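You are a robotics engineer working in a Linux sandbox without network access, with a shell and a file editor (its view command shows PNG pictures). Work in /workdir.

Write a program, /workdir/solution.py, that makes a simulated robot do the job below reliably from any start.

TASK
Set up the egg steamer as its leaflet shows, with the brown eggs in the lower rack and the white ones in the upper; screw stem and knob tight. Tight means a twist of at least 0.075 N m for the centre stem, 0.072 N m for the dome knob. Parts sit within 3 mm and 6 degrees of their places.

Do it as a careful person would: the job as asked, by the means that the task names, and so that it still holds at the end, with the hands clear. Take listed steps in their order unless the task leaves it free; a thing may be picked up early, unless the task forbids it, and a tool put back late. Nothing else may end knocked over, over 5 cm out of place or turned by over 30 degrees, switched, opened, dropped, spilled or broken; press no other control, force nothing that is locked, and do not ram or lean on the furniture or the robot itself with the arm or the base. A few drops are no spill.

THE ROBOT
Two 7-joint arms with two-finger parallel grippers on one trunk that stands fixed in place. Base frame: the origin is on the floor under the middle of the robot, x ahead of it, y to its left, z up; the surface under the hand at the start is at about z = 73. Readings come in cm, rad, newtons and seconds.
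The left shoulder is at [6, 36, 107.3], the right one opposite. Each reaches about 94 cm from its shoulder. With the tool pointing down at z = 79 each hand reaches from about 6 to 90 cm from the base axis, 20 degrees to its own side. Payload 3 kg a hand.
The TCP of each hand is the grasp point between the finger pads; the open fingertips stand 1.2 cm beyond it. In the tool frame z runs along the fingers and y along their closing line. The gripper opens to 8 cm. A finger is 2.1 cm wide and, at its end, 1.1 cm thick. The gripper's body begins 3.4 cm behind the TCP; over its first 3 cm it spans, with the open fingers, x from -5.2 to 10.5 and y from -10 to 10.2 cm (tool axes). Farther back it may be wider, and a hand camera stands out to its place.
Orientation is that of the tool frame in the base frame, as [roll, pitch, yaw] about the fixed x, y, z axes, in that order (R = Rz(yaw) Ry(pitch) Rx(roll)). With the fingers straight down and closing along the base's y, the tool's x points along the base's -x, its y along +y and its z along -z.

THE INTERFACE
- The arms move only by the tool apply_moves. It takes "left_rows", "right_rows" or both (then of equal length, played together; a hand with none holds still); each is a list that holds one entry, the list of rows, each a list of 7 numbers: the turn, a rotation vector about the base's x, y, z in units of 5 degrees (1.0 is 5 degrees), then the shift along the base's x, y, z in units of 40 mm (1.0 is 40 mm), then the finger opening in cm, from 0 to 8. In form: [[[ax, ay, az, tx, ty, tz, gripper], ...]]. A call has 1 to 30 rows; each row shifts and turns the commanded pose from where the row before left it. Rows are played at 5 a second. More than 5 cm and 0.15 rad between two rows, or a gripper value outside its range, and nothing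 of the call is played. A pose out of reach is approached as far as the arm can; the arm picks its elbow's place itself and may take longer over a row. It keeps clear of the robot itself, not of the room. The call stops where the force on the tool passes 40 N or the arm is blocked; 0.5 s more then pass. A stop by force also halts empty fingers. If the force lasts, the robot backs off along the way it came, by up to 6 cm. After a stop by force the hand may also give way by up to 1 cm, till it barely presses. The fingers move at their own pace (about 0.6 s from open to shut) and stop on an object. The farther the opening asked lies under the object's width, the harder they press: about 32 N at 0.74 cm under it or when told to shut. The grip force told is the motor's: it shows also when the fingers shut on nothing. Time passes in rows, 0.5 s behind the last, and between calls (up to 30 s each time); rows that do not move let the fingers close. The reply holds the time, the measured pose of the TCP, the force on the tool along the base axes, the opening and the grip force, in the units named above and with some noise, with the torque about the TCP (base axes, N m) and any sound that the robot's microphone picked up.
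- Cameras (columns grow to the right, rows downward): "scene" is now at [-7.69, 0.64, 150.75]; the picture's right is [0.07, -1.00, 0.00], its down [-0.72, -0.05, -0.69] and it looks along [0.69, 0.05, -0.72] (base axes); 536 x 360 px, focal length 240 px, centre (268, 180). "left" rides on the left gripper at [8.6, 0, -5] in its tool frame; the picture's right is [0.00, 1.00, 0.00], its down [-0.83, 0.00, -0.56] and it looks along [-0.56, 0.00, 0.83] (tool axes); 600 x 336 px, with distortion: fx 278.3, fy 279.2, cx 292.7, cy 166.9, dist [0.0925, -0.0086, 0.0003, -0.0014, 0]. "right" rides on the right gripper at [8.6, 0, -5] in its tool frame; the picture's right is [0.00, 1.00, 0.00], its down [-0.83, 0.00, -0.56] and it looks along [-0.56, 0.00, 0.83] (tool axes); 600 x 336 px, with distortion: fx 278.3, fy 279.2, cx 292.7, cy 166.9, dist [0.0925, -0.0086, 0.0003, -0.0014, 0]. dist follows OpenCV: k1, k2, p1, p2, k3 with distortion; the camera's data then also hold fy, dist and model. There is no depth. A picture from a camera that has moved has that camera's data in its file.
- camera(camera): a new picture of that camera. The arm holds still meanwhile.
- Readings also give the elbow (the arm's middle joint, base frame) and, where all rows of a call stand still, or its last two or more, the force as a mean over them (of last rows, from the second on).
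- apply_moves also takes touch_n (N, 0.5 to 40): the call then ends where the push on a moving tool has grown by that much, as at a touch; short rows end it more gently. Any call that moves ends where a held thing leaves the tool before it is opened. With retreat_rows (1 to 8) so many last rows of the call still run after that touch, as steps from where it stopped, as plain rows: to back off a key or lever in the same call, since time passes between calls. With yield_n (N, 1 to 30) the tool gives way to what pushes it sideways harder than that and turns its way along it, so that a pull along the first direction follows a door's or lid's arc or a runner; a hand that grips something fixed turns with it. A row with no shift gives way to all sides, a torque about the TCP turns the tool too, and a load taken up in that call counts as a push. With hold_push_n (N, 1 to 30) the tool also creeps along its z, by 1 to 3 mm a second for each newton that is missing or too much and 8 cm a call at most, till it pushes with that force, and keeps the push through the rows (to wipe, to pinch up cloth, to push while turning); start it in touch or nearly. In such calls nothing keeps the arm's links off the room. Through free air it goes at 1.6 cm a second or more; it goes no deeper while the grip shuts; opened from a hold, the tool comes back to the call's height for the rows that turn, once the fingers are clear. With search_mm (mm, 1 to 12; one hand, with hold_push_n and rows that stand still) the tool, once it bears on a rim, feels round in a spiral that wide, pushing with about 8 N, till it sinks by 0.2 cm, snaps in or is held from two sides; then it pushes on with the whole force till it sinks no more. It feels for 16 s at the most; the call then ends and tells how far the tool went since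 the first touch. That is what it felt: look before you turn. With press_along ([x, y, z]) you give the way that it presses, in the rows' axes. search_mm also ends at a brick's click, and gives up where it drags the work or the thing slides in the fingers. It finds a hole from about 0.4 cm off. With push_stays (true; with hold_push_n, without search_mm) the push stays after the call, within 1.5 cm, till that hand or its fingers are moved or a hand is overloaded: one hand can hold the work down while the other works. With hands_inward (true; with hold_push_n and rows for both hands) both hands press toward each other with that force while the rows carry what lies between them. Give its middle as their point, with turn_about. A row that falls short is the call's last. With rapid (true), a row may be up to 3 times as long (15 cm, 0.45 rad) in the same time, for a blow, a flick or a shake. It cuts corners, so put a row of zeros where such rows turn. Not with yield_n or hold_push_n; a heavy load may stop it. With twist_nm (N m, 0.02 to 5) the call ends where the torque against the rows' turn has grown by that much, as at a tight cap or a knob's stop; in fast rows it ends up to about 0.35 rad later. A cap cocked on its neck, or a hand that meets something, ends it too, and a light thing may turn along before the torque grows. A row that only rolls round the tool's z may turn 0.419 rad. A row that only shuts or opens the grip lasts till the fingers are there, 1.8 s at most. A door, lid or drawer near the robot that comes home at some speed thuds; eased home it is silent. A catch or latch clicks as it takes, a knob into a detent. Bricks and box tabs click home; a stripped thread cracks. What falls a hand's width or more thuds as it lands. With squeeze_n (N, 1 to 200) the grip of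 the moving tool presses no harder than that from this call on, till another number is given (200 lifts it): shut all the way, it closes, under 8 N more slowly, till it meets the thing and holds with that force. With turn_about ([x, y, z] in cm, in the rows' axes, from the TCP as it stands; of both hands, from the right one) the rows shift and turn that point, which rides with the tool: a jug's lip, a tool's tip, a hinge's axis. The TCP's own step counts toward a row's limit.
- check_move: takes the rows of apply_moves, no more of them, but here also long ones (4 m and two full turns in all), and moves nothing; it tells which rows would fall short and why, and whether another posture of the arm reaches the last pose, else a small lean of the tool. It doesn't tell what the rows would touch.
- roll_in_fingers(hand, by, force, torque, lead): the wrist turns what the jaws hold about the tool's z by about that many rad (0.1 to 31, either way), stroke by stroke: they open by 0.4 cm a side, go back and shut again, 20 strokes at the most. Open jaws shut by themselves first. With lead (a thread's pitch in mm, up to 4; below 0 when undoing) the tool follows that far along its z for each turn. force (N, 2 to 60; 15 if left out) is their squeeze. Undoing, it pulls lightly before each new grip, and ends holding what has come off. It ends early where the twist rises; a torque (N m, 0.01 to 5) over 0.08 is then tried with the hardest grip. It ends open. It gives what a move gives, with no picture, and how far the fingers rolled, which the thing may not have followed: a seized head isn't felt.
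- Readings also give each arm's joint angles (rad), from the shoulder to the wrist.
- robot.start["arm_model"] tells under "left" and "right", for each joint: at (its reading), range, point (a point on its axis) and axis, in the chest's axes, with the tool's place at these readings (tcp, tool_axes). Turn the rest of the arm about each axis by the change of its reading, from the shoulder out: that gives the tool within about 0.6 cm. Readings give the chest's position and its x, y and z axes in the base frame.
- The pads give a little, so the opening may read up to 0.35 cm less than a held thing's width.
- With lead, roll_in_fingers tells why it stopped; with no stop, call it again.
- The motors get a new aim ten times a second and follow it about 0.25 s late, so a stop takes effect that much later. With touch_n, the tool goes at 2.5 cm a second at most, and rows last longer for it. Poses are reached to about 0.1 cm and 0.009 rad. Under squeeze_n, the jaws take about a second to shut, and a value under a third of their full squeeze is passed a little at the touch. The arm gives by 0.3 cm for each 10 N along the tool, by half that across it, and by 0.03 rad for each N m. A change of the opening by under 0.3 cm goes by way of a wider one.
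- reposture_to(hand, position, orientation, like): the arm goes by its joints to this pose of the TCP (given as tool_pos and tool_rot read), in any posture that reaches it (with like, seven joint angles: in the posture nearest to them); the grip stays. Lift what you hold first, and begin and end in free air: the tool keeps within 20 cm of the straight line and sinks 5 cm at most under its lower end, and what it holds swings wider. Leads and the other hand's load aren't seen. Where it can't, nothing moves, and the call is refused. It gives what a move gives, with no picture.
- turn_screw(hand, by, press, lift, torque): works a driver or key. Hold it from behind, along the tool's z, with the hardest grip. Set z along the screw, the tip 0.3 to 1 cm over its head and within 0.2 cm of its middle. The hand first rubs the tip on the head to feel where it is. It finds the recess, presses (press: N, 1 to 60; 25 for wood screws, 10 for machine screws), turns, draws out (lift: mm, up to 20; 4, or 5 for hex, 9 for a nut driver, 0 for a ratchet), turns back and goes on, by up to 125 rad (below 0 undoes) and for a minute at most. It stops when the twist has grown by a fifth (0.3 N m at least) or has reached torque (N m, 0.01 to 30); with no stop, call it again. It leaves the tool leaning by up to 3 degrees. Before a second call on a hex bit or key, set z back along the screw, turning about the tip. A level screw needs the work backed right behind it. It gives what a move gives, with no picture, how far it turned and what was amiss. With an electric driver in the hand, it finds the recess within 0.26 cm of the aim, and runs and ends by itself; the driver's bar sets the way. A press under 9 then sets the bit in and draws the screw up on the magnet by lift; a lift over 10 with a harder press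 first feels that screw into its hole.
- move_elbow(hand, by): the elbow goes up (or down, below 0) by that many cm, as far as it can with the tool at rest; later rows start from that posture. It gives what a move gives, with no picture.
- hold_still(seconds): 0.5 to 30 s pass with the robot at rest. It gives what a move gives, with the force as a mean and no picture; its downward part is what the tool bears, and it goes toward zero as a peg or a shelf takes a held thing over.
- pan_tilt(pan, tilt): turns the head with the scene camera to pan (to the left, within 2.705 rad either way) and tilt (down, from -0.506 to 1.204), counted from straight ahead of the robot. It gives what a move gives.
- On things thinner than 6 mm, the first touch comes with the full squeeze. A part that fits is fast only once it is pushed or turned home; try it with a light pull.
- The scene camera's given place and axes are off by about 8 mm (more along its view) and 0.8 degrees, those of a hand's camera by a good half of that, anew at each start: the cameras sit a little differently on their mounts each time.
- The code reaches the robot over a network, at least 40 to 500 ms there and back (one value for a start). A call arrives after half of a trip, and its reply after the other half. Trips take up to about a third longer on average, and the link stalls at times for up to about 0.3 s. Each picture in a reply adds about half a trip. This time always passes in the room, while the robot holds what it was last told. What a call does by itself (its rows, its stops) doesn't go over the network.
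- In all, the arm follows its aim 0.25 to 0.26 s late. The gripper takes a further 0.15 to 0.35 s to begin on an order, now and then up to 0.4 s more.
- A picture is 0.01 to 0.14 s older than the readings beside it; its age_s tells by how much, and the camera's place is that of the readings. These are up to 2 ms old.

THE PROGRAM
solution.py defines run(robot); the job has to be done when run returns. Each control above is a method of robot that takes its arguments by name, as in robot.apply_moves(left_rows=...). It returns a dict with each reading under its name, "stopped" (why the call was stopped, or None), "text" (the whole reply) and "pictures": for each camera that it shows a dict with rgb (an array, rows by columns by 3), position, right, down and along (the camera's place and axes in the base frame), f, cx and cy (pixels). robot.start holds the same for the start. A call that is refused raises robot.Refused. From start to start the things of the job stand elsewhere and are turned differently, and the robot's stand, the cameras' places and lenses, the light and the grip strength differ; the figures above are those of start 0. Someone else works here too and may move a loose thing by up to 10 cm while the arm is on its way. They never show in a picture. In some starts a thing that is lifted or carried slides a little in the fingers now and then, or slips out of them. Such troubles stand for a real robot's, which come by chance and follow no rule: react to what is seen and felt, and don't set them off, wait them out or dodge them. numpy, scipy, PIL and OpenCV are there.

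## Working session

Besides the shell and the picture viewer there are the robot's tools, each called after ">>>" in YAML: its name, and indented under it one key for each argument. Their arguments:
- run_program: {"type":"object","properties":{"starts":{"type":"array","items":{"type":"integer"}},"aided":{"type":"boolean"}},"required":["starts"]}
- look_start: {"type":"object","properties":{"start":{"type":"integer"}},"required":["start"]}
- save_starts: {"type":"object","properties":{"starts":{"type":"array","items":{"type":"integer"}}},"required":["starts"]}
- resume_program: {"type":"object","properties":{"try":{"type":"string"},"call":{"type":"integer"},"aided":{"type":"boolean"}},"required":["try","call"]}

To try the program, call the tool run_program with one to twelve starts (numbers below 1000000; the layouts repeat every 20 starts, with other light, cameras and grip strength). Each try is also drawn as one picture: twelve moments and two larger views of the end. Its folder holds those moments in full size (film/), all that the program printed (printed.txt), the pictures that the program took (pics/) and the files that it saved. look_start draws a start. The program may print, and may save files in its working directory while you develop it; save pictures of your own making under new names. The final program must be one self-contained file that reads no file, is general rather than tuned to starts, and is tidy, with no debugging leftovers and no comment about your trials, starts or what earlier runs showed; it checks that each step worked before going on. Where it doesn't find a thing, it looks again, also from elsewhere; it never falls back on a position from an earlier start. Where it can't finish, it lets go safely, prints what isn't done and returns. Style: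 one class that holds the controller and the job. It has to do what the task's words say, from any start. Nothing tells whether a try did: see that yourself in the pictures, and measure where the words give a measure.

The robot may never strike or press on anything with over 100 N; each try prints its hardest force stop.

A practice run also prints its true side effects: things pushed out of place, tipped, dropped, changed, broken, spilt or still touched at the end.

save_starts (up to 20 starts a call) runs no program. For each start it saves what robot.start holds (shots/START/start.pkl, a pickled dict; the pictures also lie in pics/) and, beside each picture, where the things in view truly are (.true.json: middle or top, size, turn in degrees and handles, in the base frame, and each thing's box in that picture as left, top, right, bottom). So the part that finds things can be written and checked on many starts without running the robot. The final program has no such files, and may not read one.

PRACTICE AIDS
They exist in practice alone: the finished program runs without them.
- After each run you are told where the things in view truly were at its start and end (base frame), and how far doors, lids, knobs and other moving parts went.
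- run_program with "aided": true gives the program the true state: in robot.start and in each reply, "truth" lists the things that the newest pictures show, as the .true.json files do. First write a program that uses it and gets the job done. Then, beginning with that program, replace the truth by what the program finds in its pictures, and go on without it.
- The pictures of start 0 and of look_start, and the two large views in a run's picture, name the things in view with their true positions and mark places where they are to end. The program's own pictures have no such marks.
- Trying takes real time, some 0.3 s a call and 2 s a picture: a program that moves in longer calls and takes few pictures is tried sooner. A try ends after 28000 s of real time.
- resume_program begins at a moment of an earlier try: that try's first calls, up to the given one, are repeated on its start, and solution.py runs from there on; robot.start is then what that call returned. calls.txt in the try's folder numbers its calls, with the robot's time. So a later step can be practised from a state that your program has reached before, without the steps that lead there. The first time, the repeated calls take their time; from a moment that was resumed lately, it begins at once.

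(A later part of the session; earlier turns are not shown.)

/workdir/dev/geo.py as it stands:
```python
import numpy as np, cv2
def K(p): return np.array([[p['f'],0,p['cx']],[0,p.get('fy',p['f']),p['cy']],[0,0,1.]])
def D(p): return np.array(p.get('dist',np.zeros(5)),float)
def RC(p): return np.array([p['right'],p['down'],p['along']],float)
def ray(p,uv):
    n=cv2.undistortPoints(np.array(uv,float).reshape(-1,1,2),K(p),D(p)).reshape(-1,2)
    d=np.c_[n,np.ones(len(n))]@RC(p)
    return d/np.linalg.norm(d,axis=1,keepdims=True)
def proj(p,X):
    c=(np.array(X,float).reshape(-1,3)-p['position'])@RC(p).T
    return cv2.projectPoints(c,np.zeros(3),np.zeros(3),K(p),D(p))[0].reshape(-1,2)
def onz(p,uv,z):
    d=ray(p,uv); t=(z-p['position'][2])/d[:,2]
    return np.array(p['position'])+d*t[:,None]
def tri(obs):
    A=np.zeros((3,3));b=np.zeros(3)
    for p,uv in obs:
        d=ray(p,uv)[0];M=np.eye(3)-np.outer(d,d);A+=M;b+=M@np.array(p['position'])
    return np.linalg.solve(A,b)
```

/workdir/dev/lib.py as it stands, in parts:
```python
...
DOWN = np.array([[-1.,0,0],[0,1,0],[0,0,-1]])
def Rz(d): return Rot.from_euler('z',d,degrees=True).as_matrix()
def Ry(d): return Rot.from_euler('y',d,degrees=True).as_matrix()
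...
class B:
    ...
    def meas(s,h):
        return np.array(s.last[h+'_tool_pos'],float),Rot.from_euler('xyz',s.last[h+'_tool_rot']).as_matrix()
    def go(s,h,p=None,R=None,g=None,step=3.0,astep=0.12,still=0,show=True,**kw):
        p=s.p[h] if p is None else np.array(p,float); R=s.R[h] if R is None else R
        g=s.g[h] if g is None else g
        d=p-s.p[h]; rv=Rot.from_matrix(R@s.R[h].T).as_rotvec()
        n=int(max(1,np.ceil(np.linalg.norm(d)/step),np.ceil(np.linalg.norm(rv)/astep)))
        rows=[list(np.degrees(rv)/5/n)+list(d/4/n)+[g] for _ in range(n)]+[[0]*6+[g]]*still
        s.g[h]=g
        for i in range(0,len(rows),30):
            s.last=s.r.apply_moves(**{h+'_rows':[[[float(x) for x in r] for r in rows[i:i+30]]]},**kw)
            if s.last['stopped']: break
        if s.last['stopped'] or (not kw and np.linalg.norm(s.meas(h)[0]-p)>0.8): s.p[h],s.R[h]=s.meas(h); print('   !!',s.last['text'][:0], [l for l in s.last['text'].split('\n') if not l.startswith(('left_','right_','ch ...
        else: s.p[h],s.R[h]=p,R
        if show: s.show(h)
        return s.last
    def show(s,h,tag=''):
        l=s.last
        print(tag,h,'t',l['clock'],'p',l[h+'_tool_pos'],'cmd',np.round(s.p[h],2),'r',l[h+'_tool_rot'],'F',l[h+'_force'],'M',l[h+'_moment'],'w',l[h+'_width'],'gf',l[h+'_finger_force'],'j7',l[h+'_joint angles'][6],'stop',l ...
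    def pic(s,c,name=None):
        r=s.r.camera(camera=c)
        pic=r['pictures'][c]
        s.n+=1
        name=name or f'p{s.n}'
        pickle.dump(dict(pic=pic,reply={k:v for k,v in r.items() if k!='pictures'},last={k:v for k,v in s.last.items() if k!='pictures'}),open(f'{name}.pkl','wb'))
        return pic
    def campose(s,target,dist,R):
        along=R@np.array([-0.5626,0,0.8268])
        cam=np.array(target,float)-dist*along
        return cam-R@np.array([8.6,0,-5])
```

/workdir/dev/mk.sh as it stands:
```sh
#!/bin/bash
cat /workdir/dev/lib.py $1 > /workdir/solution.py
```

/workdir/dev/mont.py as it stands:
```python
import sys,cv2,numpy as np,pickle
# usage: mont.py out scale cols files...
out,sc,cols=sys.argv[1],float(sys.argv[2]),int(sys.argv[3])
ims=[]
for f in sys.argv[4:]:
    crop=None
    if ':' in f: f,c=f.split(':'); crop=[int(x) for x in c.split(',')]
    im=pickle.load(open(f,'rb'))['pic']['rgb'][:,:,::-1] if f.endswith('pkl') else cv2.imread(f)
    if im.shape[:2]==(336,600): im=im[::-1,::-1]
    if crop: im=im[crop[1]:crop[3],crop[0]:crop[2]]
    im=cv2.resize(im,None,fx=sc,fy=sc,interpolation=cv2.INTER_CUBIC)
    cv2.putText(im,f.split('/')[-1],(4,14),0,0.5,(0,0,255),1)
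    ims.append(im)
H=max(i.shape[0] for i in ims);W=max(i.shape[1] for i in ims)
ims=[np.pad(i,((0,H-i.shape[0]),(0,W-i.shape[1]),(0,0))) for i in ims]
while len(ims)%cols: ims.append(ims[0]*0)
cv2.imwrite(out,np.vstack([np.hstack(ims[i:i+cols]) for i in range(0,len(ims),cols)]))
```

View /workdir/dev/v.png

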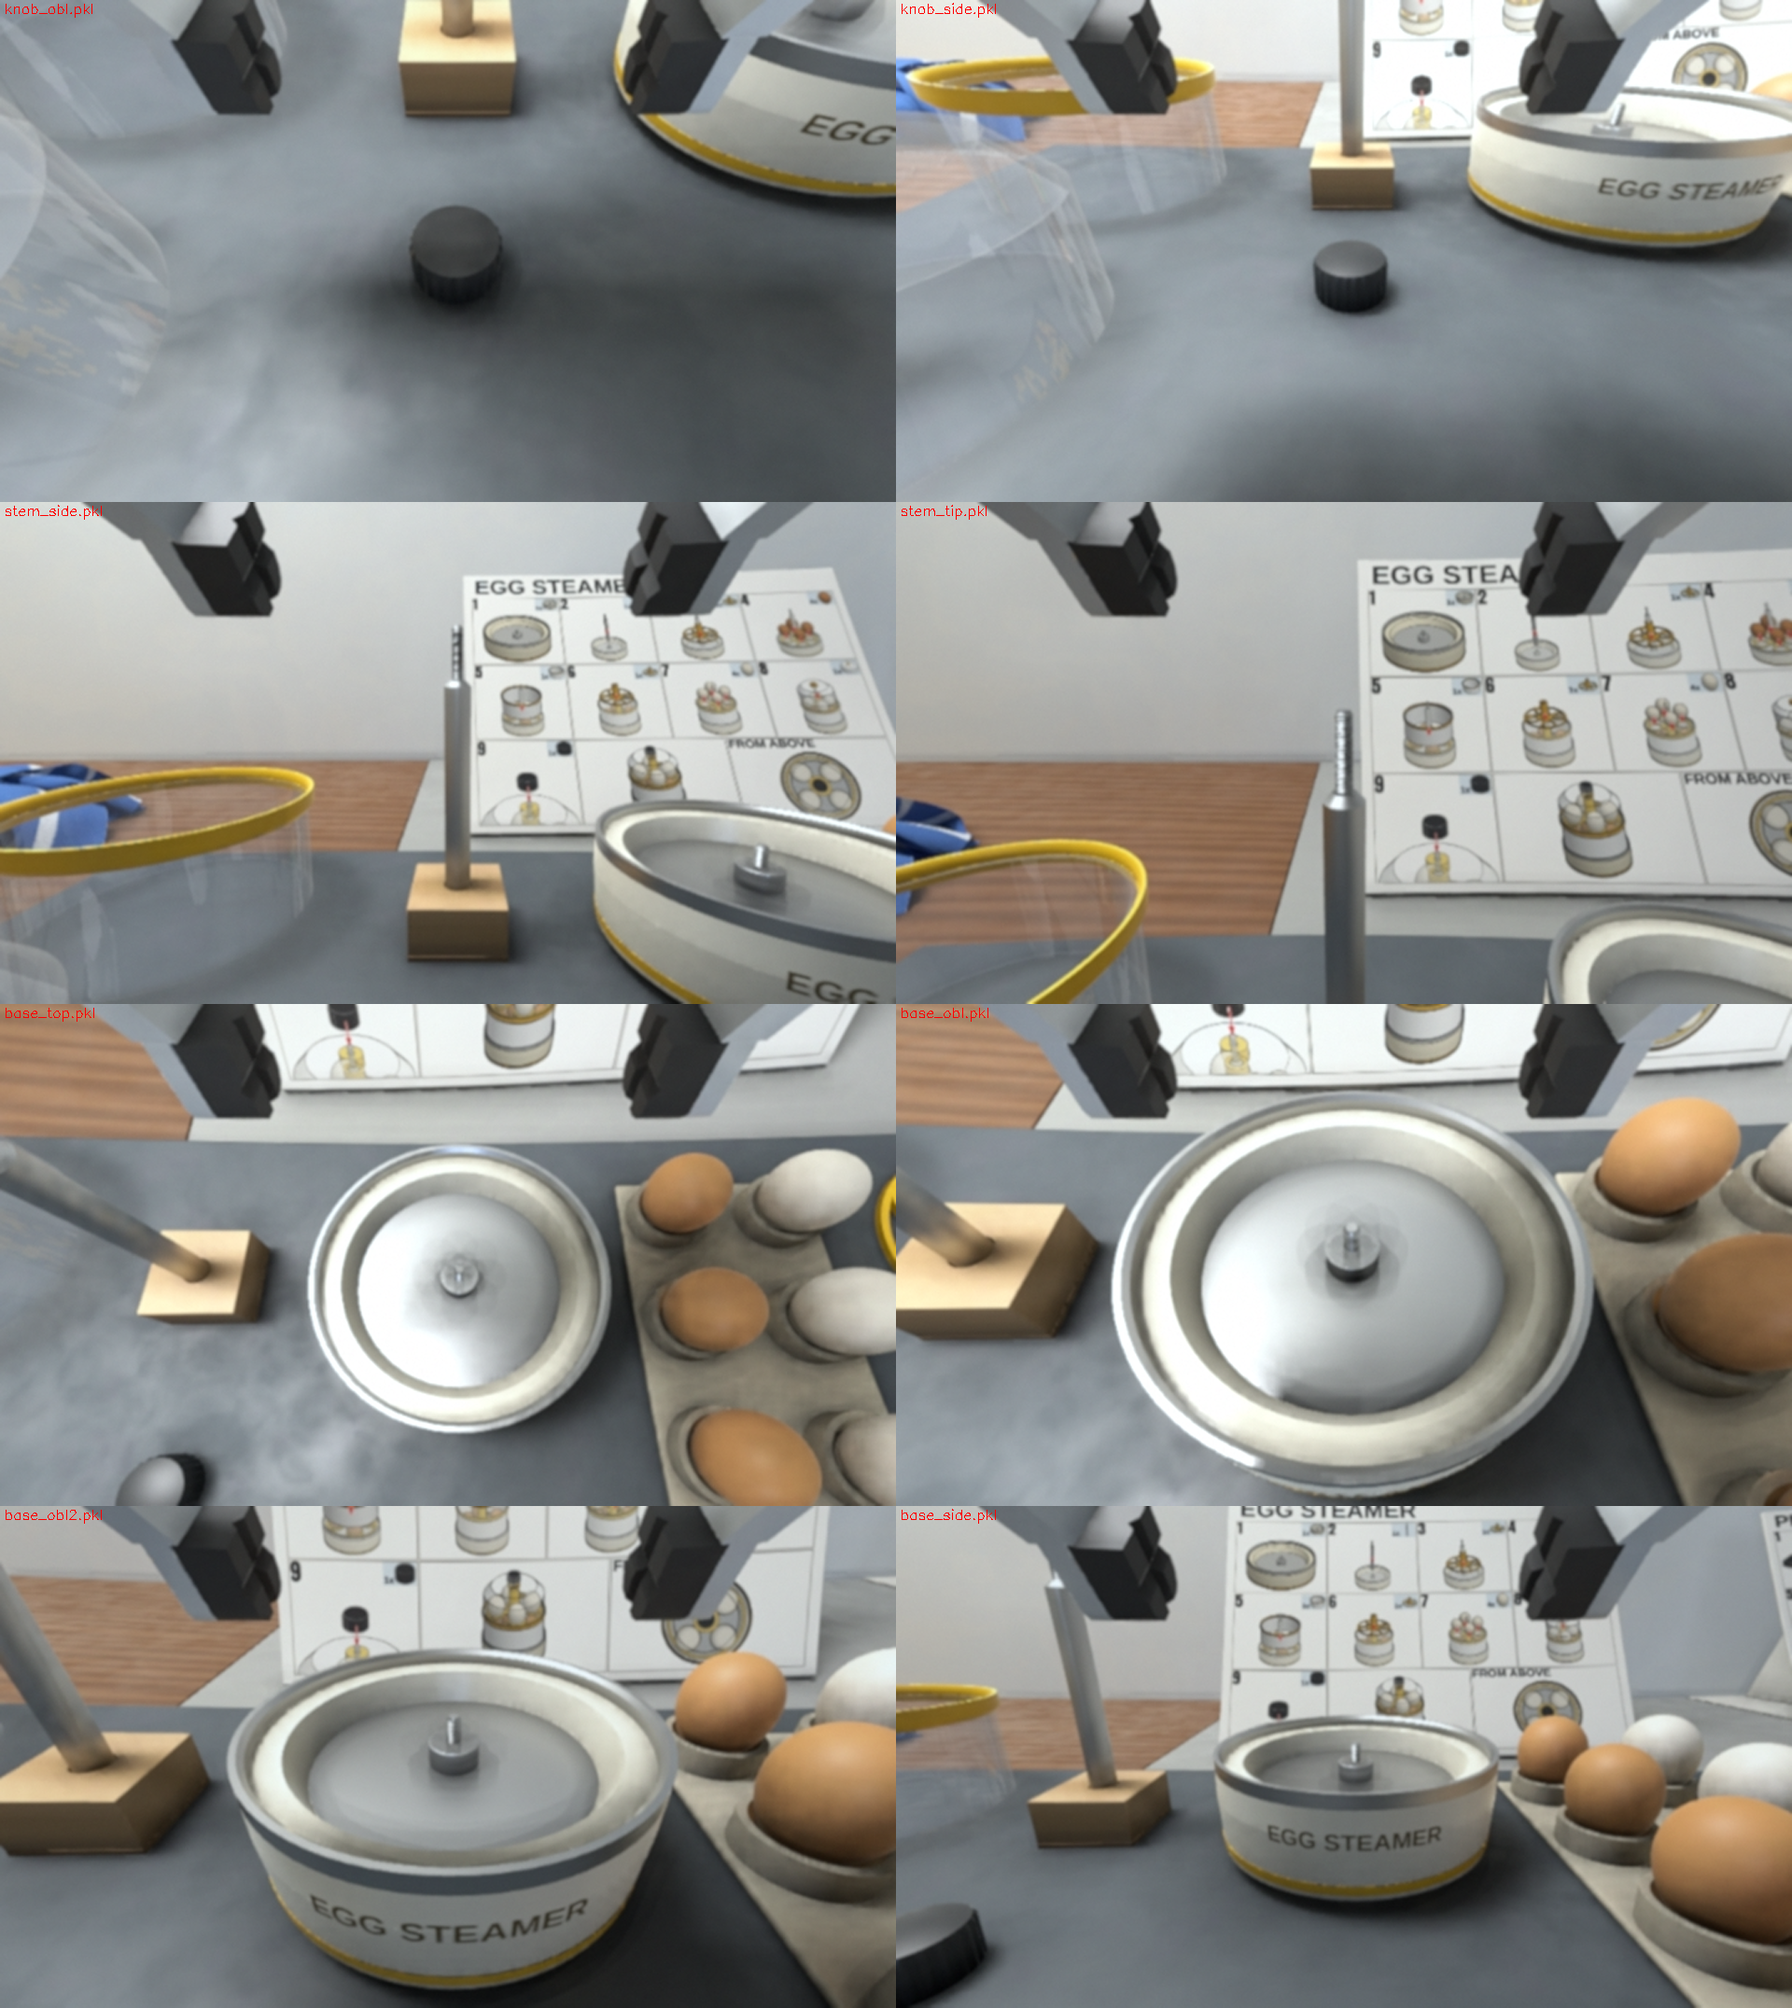

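View /workdir/dev/v2.png

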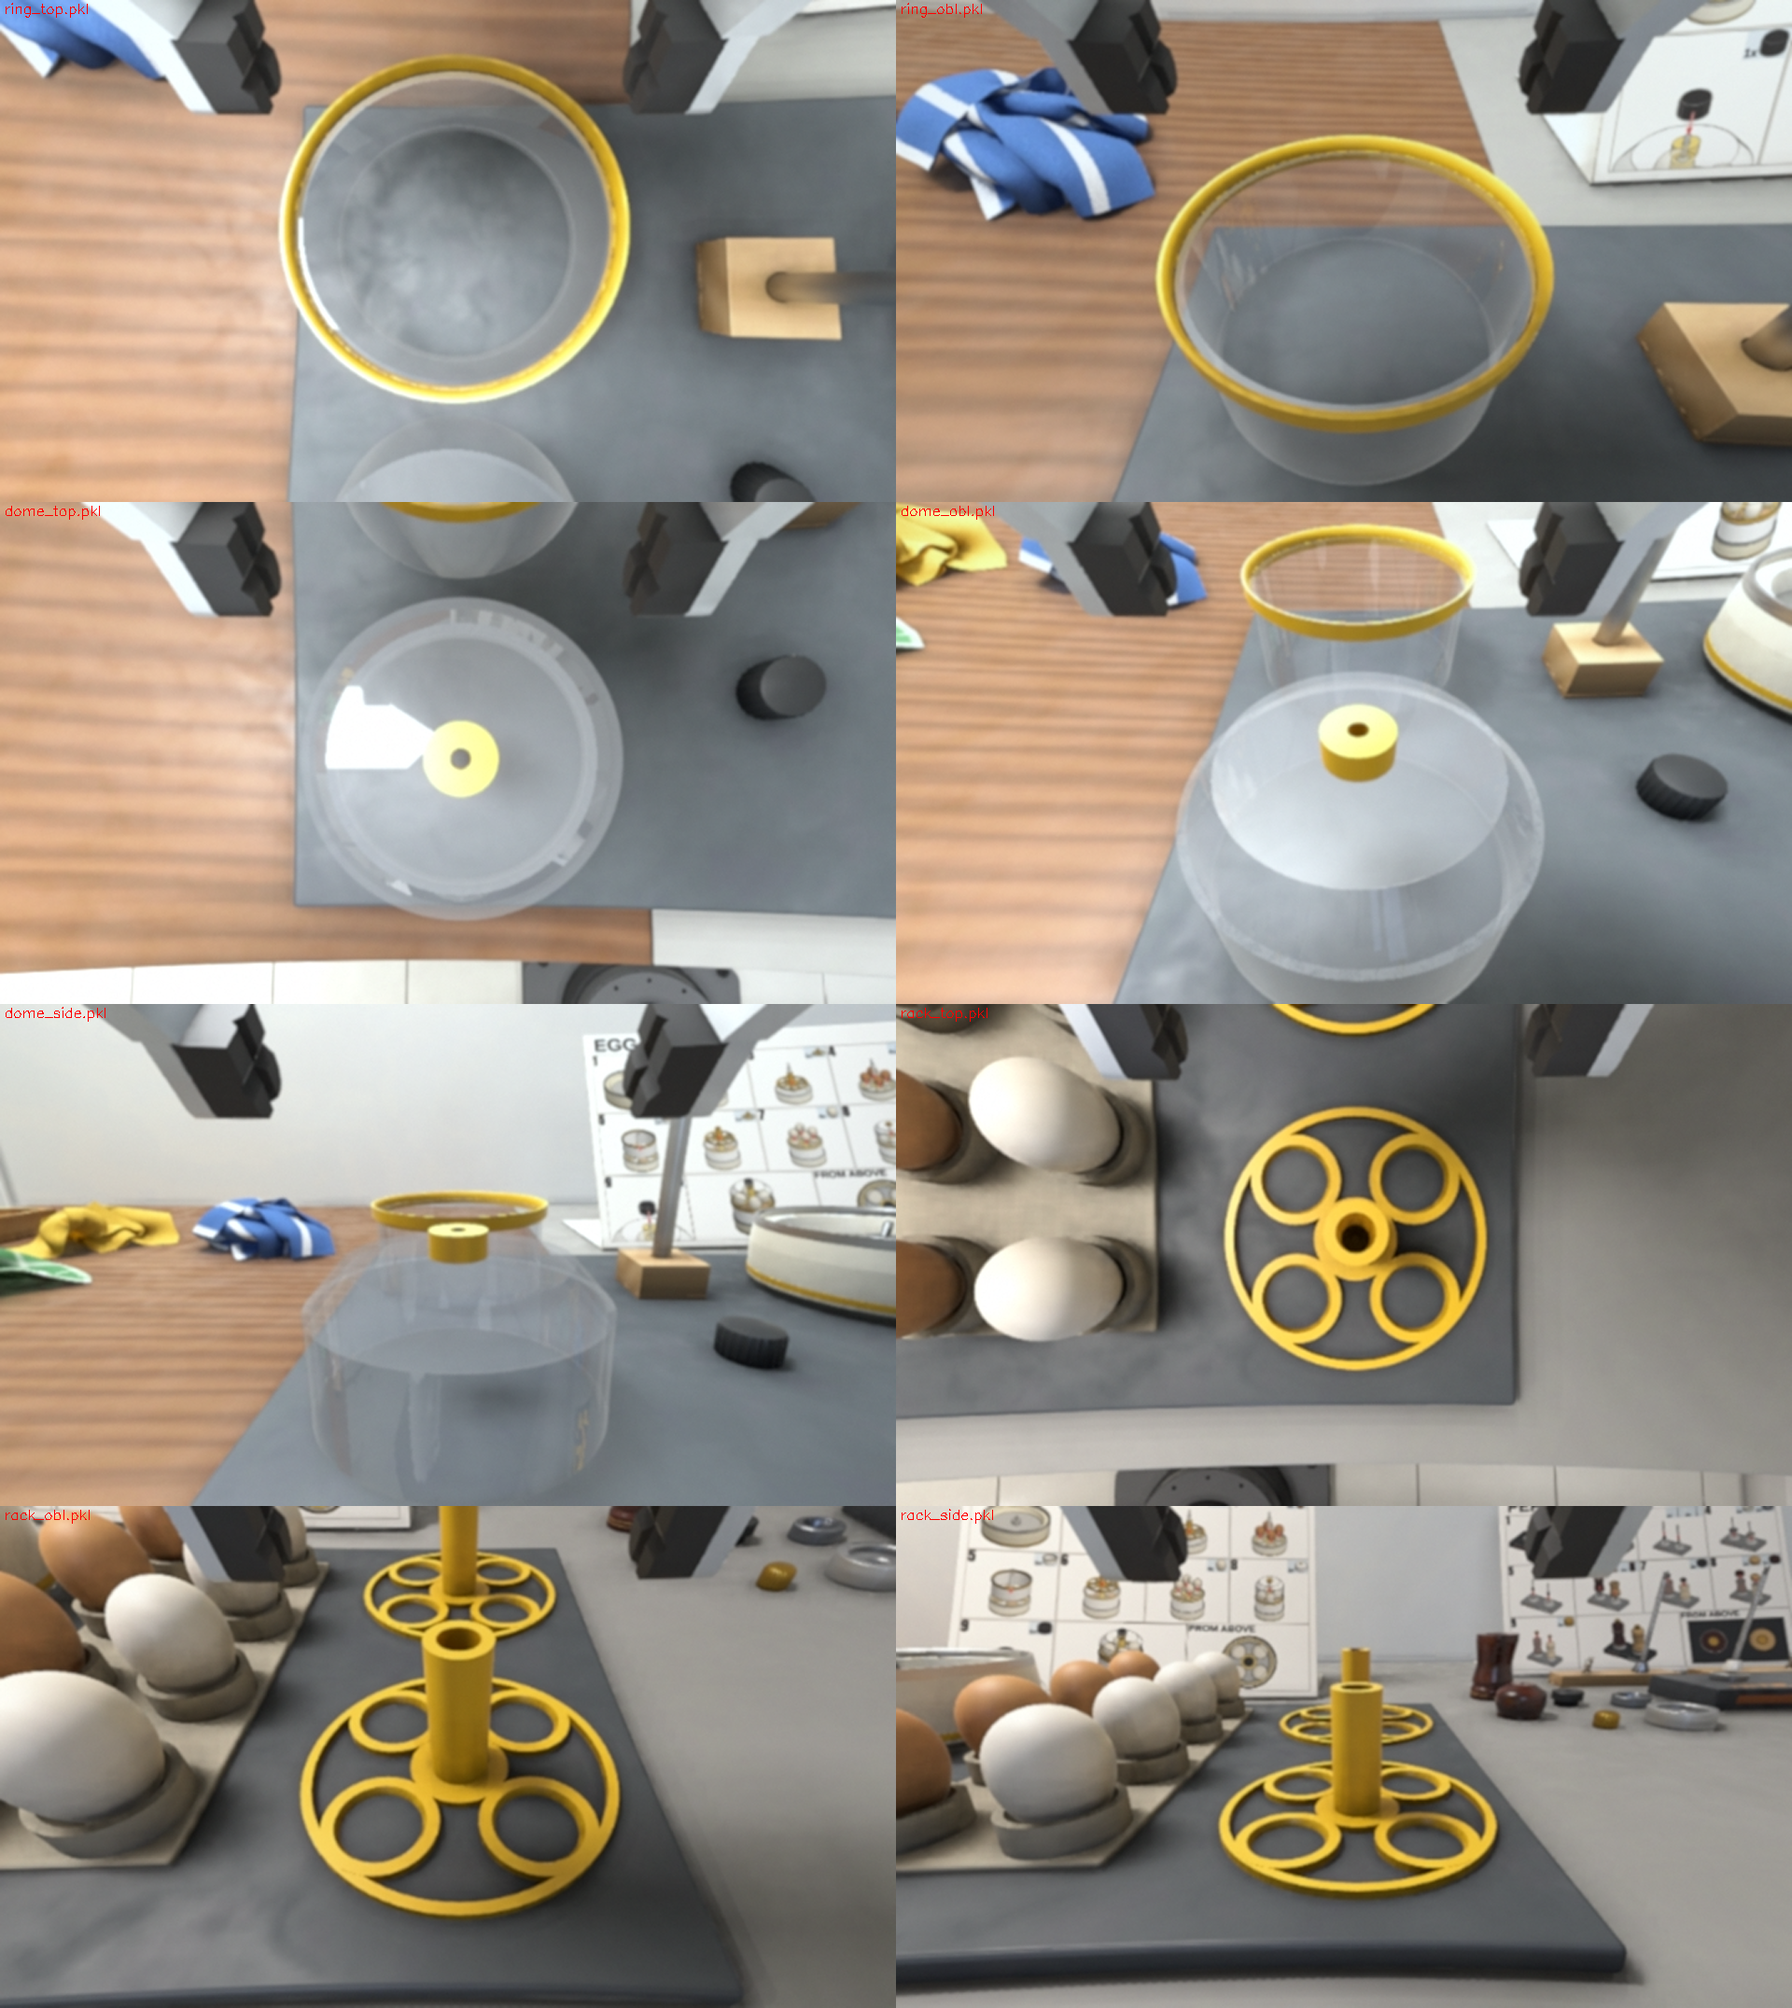

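View /workdir/dev/v3.png

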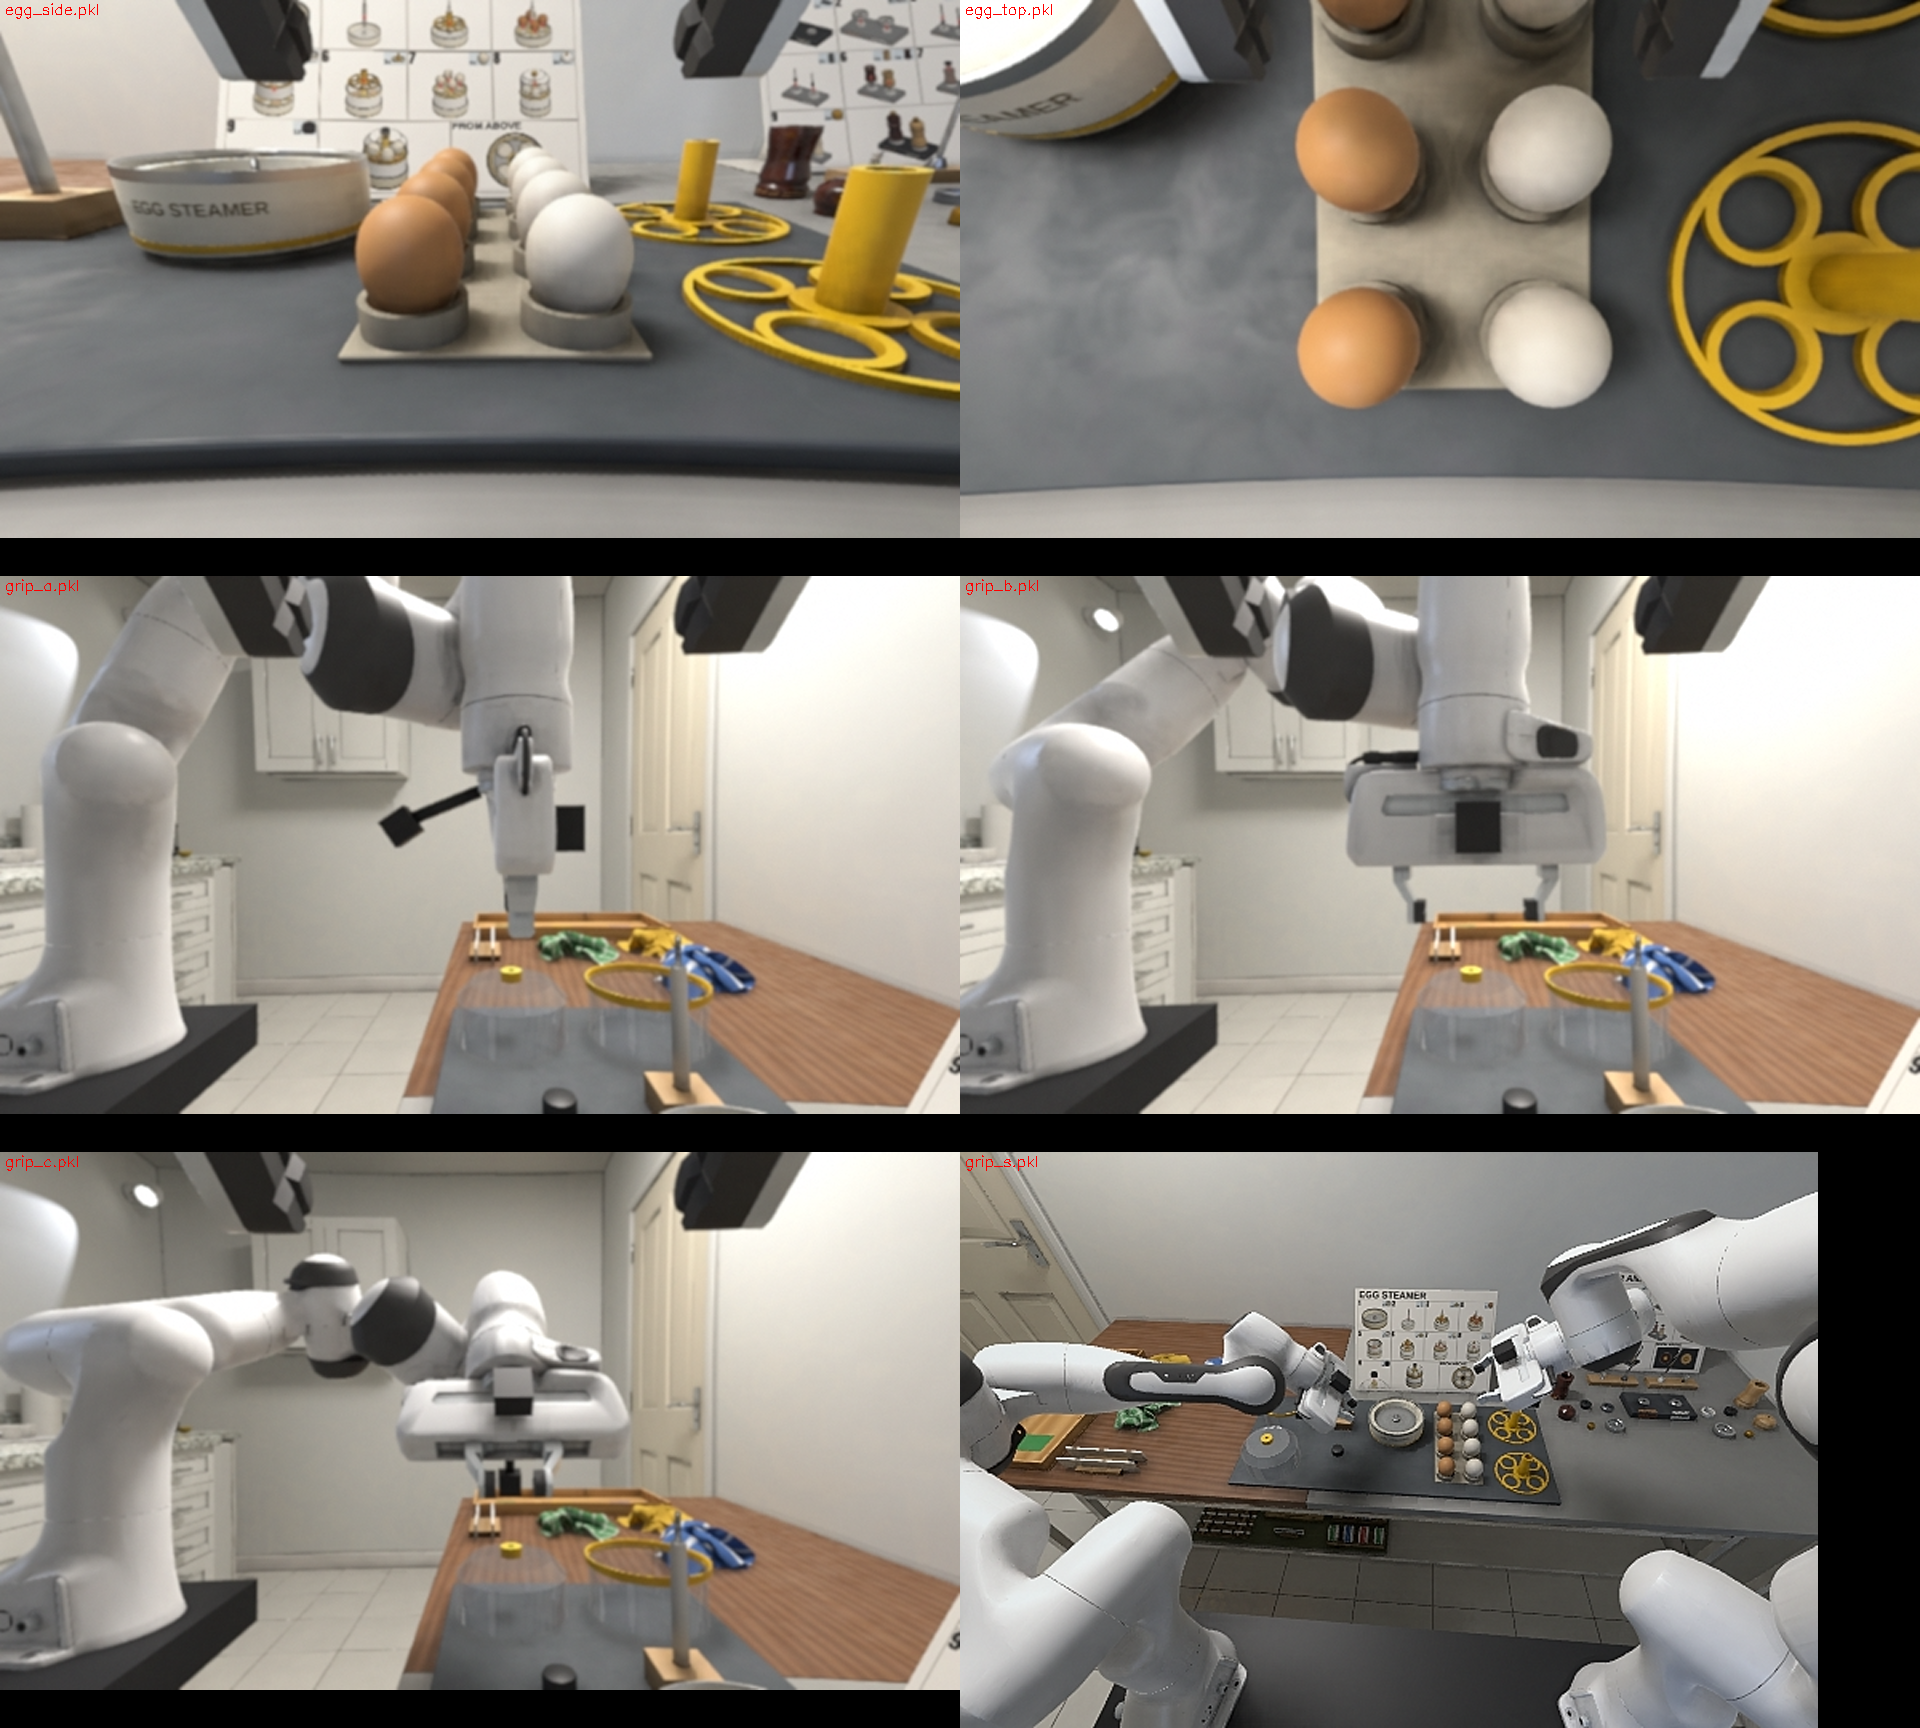

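```bash
cd /workdir/dev; cat > calib_sift.py <<'E'
import pickle,glob,sys,numpy as np,cv2,itertools
from geo import *
from scipy.spatial.transform import Rotation as Rot
from scipy.optimize import least_squares
def corr(p,c):
    q=dict(p); R=RC(p).T
    U,_,Vt=np.linalg.svd(R); R=U@Vt
    q['position']=np.array(p['position'])+R@c[:3]
    R2=R@Rot.from_rotvec(c[3:6]).as_matrix()
    q['right'],q['down'],q['along']=R2.T
    return q
def calib(P):
    sift=cv2.SIFT_create(contrastThreshold=0.01)
    F=[]
    for p in P:
        g=cv2.resize(cv2.cvtColor(p['rgb'],cv2.COLOR_RGB2GRAY),None,fx=2,fy=2,interpolation=cv2.INTER_CUBIC)
        m=np.full(g.shape,255,np.uint8); m[2*250:,2*60:2*200]=0; m[2*250:,2*400:2*540]=0
        k,d=sift.detectAndCompute(g,m)
        uv=(np.array([x.pt for x in k])-0.25+0.5)/2-0.5
        n=cv2.undistortPoints(uv.reshape(-1,1,2),K(p),D(p)).reshape(-1,2)
        F.append((np.c_[n,np.ones(len(n))],d))
    M=[]
    for i,j in itertools.combinations(range(len(P)),2):
        if np.linalg.norm(P[i]['position']-P[j]['position'])<2: continue
        mm=[m[0] for m in cv2.BFMatcher().knnMatch(F[i][1],F[j][1],k=2) if m[0].distance<0.7*m[1].distance]
        if len(mm)>5: M.append((i,j,F[i][0][[m.queryIdx for m in mm]],F[j][0][[m.trainIdx for m in mm]]))
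    def res(c):
        Q=[corr(p,c) for p in P]; out=[]
        for i,j,a,b in M:
            da=a@RC(Q[i]); db=b@RC(Q[j]); t=Q[j]['position']-Q[i]['position']
            na=np.cross(t,db); nb=np.cross(t,da)
            e=(da*na).sum(1)
            out.append(278*e/np.sqrt(((na@RC(Q[i]).T)[:,:2]**2).sum(1)+((nb@RC(Q[j]).T)[:,:2]**2).sum(1)))
        return np.concatenate(out)
    c=np.zeros(6)
    for fs in (4,2,1,0.5,0.3):
        s=least_squares(res,c,loss='cauchy',f_scale=fs,x_scale=[1,1,1,.02,.02,.02]); c=s.x
    r=res(c); print(len(r),'inl',(abs(r)<1).sum(),'med',np.median(abs(r[abs(r)<2])),'c',c.round(4))
    return c
if __name__=='__main__':
    out={}
    for h,pre in (('left',('knob','stem','base','ring','dome')),('right',('rack','egg'))):
        P=[pickle.load(open(f,'rb'))['pic'] for f in sorted(glob.glob('../runs/004_start0/*.pkl')) if f.split('/')[-1].startswith(pre)]
        if h=='right': P+=[pickle.load(open(f,'rb'))['pic'] for f in sorted(glob.glob('../runs/003_start0/*.pkl'))]+[pickle.load(open('../shots/0/start.pkl','rb'))['pictures']['right']]
        out[h]=calib(P)
    pickle.dump(out,open('cal0.pkl','wb'))
E
python3 calib_sift.py
python3 - <<'E'
import pickle,glob,numpy as np
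from scipy.spatial.transform import Rotation as Rot
for s in range(8):
    st=pickle.load(open(f'../shots/{s}/start.pkl','rb'))
    o=[]
    for h in('left','right'):
        R=Rot.from_euler('xyz',st[h+'_tool_rot']).as_matrix(); p=st['pictures'][h]
        o.append((R.T@(p['position']-st[h+'_tool_pos'])).round(2)); o.append((R.T@p['along']).round(4))
    print(*o)
for f in sorted(glob.glob('../runs/004_start0/*.pkl'))[:8]:
    d=pickle.load(open(f,'rb')); st=d['last'];p=d['pic'];h='left'
    R=Rot.from_euler('xyz',st[h+'_tool_rot']).as_matrix()
    print(f[-14:],(R.T@(p['position']-st[h+'_tool_pos'])).round(2),(R.T@p['along']).round(4),(R.T@p['right']).round(4))
E
```

```text
2287 inl 1284 med 0.14914450816759506 c [-2.1718e+00  5.6800e-02  2.9670e-01 -5.5000e-03  8.8000e-03 -8.0000e-04]
7478 inl 5458 med 0.13483190506172713 c [ 3.0096 -0.707   0.0641  0.0068  0.0033  0.0056]
[ 8.64  0.01 -5.17] [-0.5626 -0.0015  0.8268] [ 8.56 -0.02 -5.07] [-5.626e-01 -4.000e-04  8.267e-01]
[ 8.62  0.01 -5.19] [-0.5623  0.0024  0.827 ] [ 8.61 -0.05 -5.08] [-0.562   0.0013  0.8271]
[ 8.61 -0.05 -5.15] [-5.616e-01  4.000e-04  8.275e-01] [ 8.63  0.02 -5.08] [-0.5618  0.0009  0.8273]
[ 8.63  0.01 -5.15] [-5.613e-01 -2.000e-04  8.276e-01] [ 8.59 -0.05 -5.06] [-5.612e-01 -8.000e-04  8.277e-01]
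[ 8.64  0.01 -5.14] [-5.611e-01  4.000e-04  8.278e-01] [ 8.66  0.   -5.05] [-5.609e-01  6.000e-04  8.279e-01]
[ 8.63 -0.01 -5.17] [-5.625e-01  4.000e-04  8.267e-01] [ 8.6   0.02 -5.1 ] [-5.622e-01  7.000e-04  8.270e-01]
[ 8.6   0.04 -5.15] [-5.619e-01  2.000e-04  8.272e-01] [ 8.64 -0.02 -5.07] [-5.621e-01 -4.000e-04  8.271e-01]
[ 8.6  -0.   -5.16] [-5.626e-01  1.000e-04  8.268e-01] [ 8.94  0.01 -4.91] [-5.625e-01  6.000e-04  8.268e-01]
0/base_obl.pkl [ 8.62 -0.   -5.17] [-0.5623 -0.0012  0.8269] [3.0e-04 1.0e+00 1.7e-03]
/base_obl2.pkl [ 8.6   0.01 -5.14] [-0.5617 -0.0018  0.8274] [-8.0e-04  1.0e+00  1.7e-03]
/base_side.pkl [ 8.56  0.   -5.16] [-0.5624 -0.0009  0.8268] [2.0e-04 1.0e+00 1.2e-03]
0/base_top.pkl [ 8.66  0.04 -5.16] [-5.637e-01 -4.000e-04  8.260e-01] [-7.e-04  1.e+00  1.e-04]
0/dome_obl.pkl [ 8.63  0.02 -5.15] [-5.623e-01 -8.000e-04  8.270e-01] [-1.4e-03  1.0e+00  1.0e-04]
/dome_side.pkl [ 8.57  0.03 -5.11] [-0.5631 -0.      0.8264] [1.e-04 1.e+00 1.e-04]
0/dome_top.pkl [ 8.7   0.04 -5.14] [-5.618e-01  2.000e-04  8.273e-01] [-0.0011  1.     -0.001 ]
0/egg_side.pkl [ 13.27 -48.57  15.94] [-0.9436  0.0026  0.3312] [0.0037 1.     0.0029]
```

```bash
cd /workdir
python3 - <<'E'
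s=open('/workdir/dev/lib.py').read()
s=s.replace("""        print(tag,h,'t',l['clock'],'p',l[h+'_tool_pos'],'cmd',np.round(s.p[h],2),'r',l[h+'_tool_rot'],'F',l[h+'_force'],'M',l[h+'_moment'],'w',l[h+'_width'],'gf',l[h+'_finger_force'],'j7',l[h+'_joint angles'][6],'stop',l['stopped'],'pics',list(l.get('pictures',{})))
""","""        ex=[x for x in l['text'].split('\\n') if not x.startswith(('left_','right_','chest','head','clock')) and 'joints allow' not in x]
        print(tag,h[0],'t',l['clock'],'p',l[h+'_tool_pos'],'dr',np.degrees(Rot.from_matrix(s.meas(h)[1]@s.R[h].T).as_rotvec()).round(1),'F',l[h+'_force'],'M',l[h+'_moment'],'w',l[h+'_width'],l[h+'_finger_force'],'q',np.round(l[h+'_joint angles'],1) if s.q else '',l['stopped'] or '',ex or '')
""")
s=s.replace("s.n=0","s.n=0; s.q=True")
s=s.replace("""; print('   !!',s.last['text'][:0], [l for l in s.last['text'].split('\\n') if not l.startswith(('left_','right_','chest','head','clock'))])""","")
s+='''    def exact(s,h,p,R=None,g=None,tol=0.04,**kw):
        """go there and trim out the residual error"""
        R=s.R[h] if R is None else R; p=np.array(p,float)
        s.go(h,p,R,g,still=1,show=False,**kw)
        for i in range(3):
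            m,Rm=s.meas(h); e=p-m; er=Rot.from_matrix(R@Rm.T)
            if np.linalg.norm(e)<tol and er.magnitude()<0.003: break
            s.go(h,s.p[h]+e,er.as_matrix()@s.R[h],still=1,show=False)
        s.show(h,f'exact{i}')
    def call(s,h,name,**kw):
        s.last=getattr(s.r,name)(**kw); s.p[h],s.R[h]=s.meas(h); s.show(h,name); return s.last
    def truth(s,*names):
        r=s.r.camera(camera='scene')
        for t in r.get('truth',[]):
            if any(n in t['name'] for n in names): print('    T',t['name'],t['centre'],'yaw',t['yaw'],'tilt',t['tilt'],t['foot_top_z'])
    def view(s,h,name,T,d,yaw,tilt):
        R=Rz(yaw)@Ry(-tilt)@DOWN
        s.go(h,s.campose(T,d,R),R,still=2)
        return s.pic(h,name)
'''
open('/workdir/dev/lib.py','w').write(s)
E
cat > dev/e3.py <<'E'
def run(robot):
    b=B(robot)
    h='left'
    b.go('right',[55,-28,102])
    b.go(h,[62,22,102])
    for i,(yaw,tilt,d) in enumerate([(0,0,30),(-60,-10,30),(-60,-34,28),(0,-34,28),(60,-34,28),(60,-10,30)]):
        b.view(h,f'cl{i}',[64,20,76],d,yaw,tilt)
    b.go(h,[66,24,100],DOWN)
    for i,(yaw,tilt,d) in enumerate([(0,0,28),(-60,-10,28),(-60,-34,26),(0,-34,26),(60,-34,26),(60,-10,28)]):
        b.view('right',f'cr{i}',[62,-20,76],d,yaw,tilt)
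    b.go('right',[60,-24,100],Rz(90)@DOWN)
    b.view('right','r0',[69,4.5,82],26,75,25)
    b.exact(h,[70,19.5,93],DOWN,g=4)
    b.exact(h,[70,19.5,87.6],step=1.5)
    b.go(h,g=0,still=3,squeeze_n=25)
    b.go(h,b.p[h]+[0,0,7],step=1)
    b.exact(h,[69,4.5,94.6],step=2)
    b.pic(h,'held_l'); b.pic('right','held_r'); b.truth('stem','base')
    b.go(h,b.p[h]+[0,0,-4],step=0.25,touch_n=4)
    b.pic('right','down_r'); b.truth('stem','base')
    for i in range(3):
        r=b.call(h,'roll_in_fingers',hand=h,by=12,force=15,torque=0.1,lead=1.0)
        b.pic('right',f'roll{i}'); b.truth('stem','base')
        print(r['text'][-300:])
E
dev/mk.sh dev/e3.py
```

```text
(no output)
```

>>> run_program:
  starts: [0]
  aided: true

```text
start 0: the program ran to its end; ended at 111 s after 57 calls; force stops 0; side effects: none; picture: runs/005_start0/film.png
truly, at the start (base frame, cm): steamer base middle [69.0, 4.5, 77.0], turned -90.0 degrees; egg rack middle [72.4, -28.3, 77.4], turned -90.0 degrees; brown egg middle [53.5, -8.9, 77.4], turned -90.0 degrees; brown egg middle [60.5, -8.9, 77.4], turned -90.0 degrees; brown egg middle [67.5, -8.9, 77.4], turned -90.0 degrees; brown egg middle [74.5, -8.9, 77.4], turned -90.0 degrees; egg rack middle [55.6, -28.3, 77.4], turned -90.0 degrees; white egg middle [53.5, -15.7, 77.4], turned -90.0 degrees; white egg middle [60.5, -15.7, 77.4], turned -90.0 degrees; white egg middle [67.5, -15.7, 77.4], turned -90.0 degrees; white egg middle [74.5, -15.7, 77.4], turned -90.0 degrees; riser ring middle [72.6, 36.0, 77.7], turned -90.0 degrees; steamer dome middle [55.4, 36.0, 78.3], turned -90.0 degrees; centre stem middle [70.0, 19.5, 82.5], turned -90.0 degrees; dome knob middle [59.0, 19.5, 75.2], turned -90.0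 degrees; pulp egg holder middle [64.0, -12.3, 75.1], turned -90.0 degrees
truly, at the end (base frame, cm): steamer base middle [69.0, 4.5, 77.0], turned -90.0 degrees; egg rack middle [72.4, -28.3, 77.4], turned -90.0 degrees; brown egg middle [53.5, -8.9, 77.4], turned -90.0 degrees; brown egg middle [60.5, -8.9, 77.4], turned -90.0 degrees; brown egg middle [67.5, -8.9, 77.4], turned -90.0 degrees; brown egg middle [74.5, -8.9, 77.4], turned -90.0 degrees; egg rack middle [55.6, -28.3, 77.4], turned -90.0 degrees; white egg middle [53.5, -15.7, 77.4], turned -90.0 degrees; white egg middle [60.5, -15.7, 77.4], turned -90.0 degrees; white egg middle [67.5, -15.7, 77.4], turned -90.0 degrees; white egg middle [74.5, -15.7, 77.4], turned -90.0 degrees; riser ring middle [72.6, 36.0, 77.7], turned -90.0 degrees; steamer dome middle [55.4, 36.0, 78.3], turned -90.0 degrees; centre stem middle [69.0, 4.5, 87.3], turned -95.0 degrees; dome knob middle [59.0, 19.5, 75.2], turned -90.0 degrees; pulp egg holder middle [64.0, -12.3, 75.1], turned -90.0 degrees
["stopped in row 4 (left hand): the force on the tool changed by as much as was asked (hand on the other arm); the commanded pose now lies on the row's line, as far along as the tool got"]
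    T steamer base [69.0, 4.5, 77.0] yaw -90.0 tilt 0 [74.2, 79.9]
    T centre stem [69.0, 4.4, 89.2] yaw -90.0 tilt 1 [81.2, 97.3]
roll_in_fingers l t 84.7 p [69.14, 4.54, 94.04] dr [0. 0. 0.] F [0.1, 1.6, 0.1] M [0.03, 0.03, 0.01] w 0.52 16.8 q [-0.2  0.9  1.   1.5 -0.7  1.1  0.7] the grip shut on nothing ['fingers rolled: 0.192', 'strokes: 1', 'stopped: the grip shut on nothing']
    T steamer base [69.0, 4.5, 77.1] yaw -90.0 tilt 0 [74.2, 79.9]
    T centre stem [69.0, 4.6, 87.3] yaw -98.0 tilt 0 [79.2, 95.3]
_joint angles: [-0.045, 0.431, 0.464, 1.986, 0.358, 0.52, -1.234]
right_elbow: [25.84, -32.97, 132.86]
chest position: [-0.0, -0.01, 107.3]
chest axes: [[1.0, 0.0, 0.0], [0.0, 1.0, 0.0], [0.0, 0.0, 1.0]]
head pan, tilt: [0.073, 0.81]
fingers rolled: 0.192
strokes: 1
stopped: the grip shut on nothing
roll_in_fingers l t 97.3 p [69.15, 4.63, 94.07] dr [0. 0. 0.] F [-1.0, 0.0, 1.0] M [-0.02, 0.01, 0.02] w 1.19 0.1 q [-0.2  0.9  0.9  1.5 -0.7  1.2  0.6] the twist at the wrist rose to the torque asked for ['fingers rolled: 0.035', 'strokes: 2', 'stopped: the twist at the wrist rose to the torque asked for']
    T steamer base [69.0, 4.5, 77.0] yaw -90.0 tilt 0 [74.2, 79.9]
    T centre stem [69.0, 4.5, 87.3] yaw -95.0 tilt 0 [79.2, 95.3]
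29, 0.463, 1.986, 0.354, 0.522, -1.23]
right_elbow: [25.84, -32.97, 132.86]
chest position: [-0.0, -0.01, 107.3]
chest axes: [[1.0, 0.0, 0.0], [0.0, 1.0, 0.0], [0.0, 0.0, 1.0]]
head pan, tilt: [0.073, 0.81]
fingers rolled: 0.035
strokes: 2
stopped: the twist at the wrist rose to the torque asked for
roll_in_fingers l t 110.4 p [69.11, 4.63, 94.06] dr [0. 0. 0.] F [-0.5, 1.1, -0.1] M [-0.02, -0.01, -0.01] w 1.18 0.0 q [-0.2  0.8  0.9  1.5 -0.7  1.1  0.6] the twist at the wrist rose to the torque asked for ['fingers rolled: 0.035', 'strokes: 2', 'stopped: the twist at the wrist rose to the torque asked for']
    T steamer base [69.0, 4.5, 77.0] yaw -90.0 tilt 0 [74.2, 79.9]
    T centre stem [69.0, 4.5, 87.3] yaw -95.0 tilt 0 [79.2, 95.3]
29, 0.464, 1.986, 0.356, 0.52, -1.234]
right_elbow: [25.84, -32.97, 132.86]
chest position: [-0.0, -0.01, 107.3]
chest axes: [[1.0, 0.0, 0.0], [0.0, 1.0, 0.0], [0.0, 0.0, 1.0]]
head pan, tilt: [0.073, 0.81]
fingers rolled: 0.035
strokes: 2
stopped: the twist at the wrist rose to the torque asked for
```

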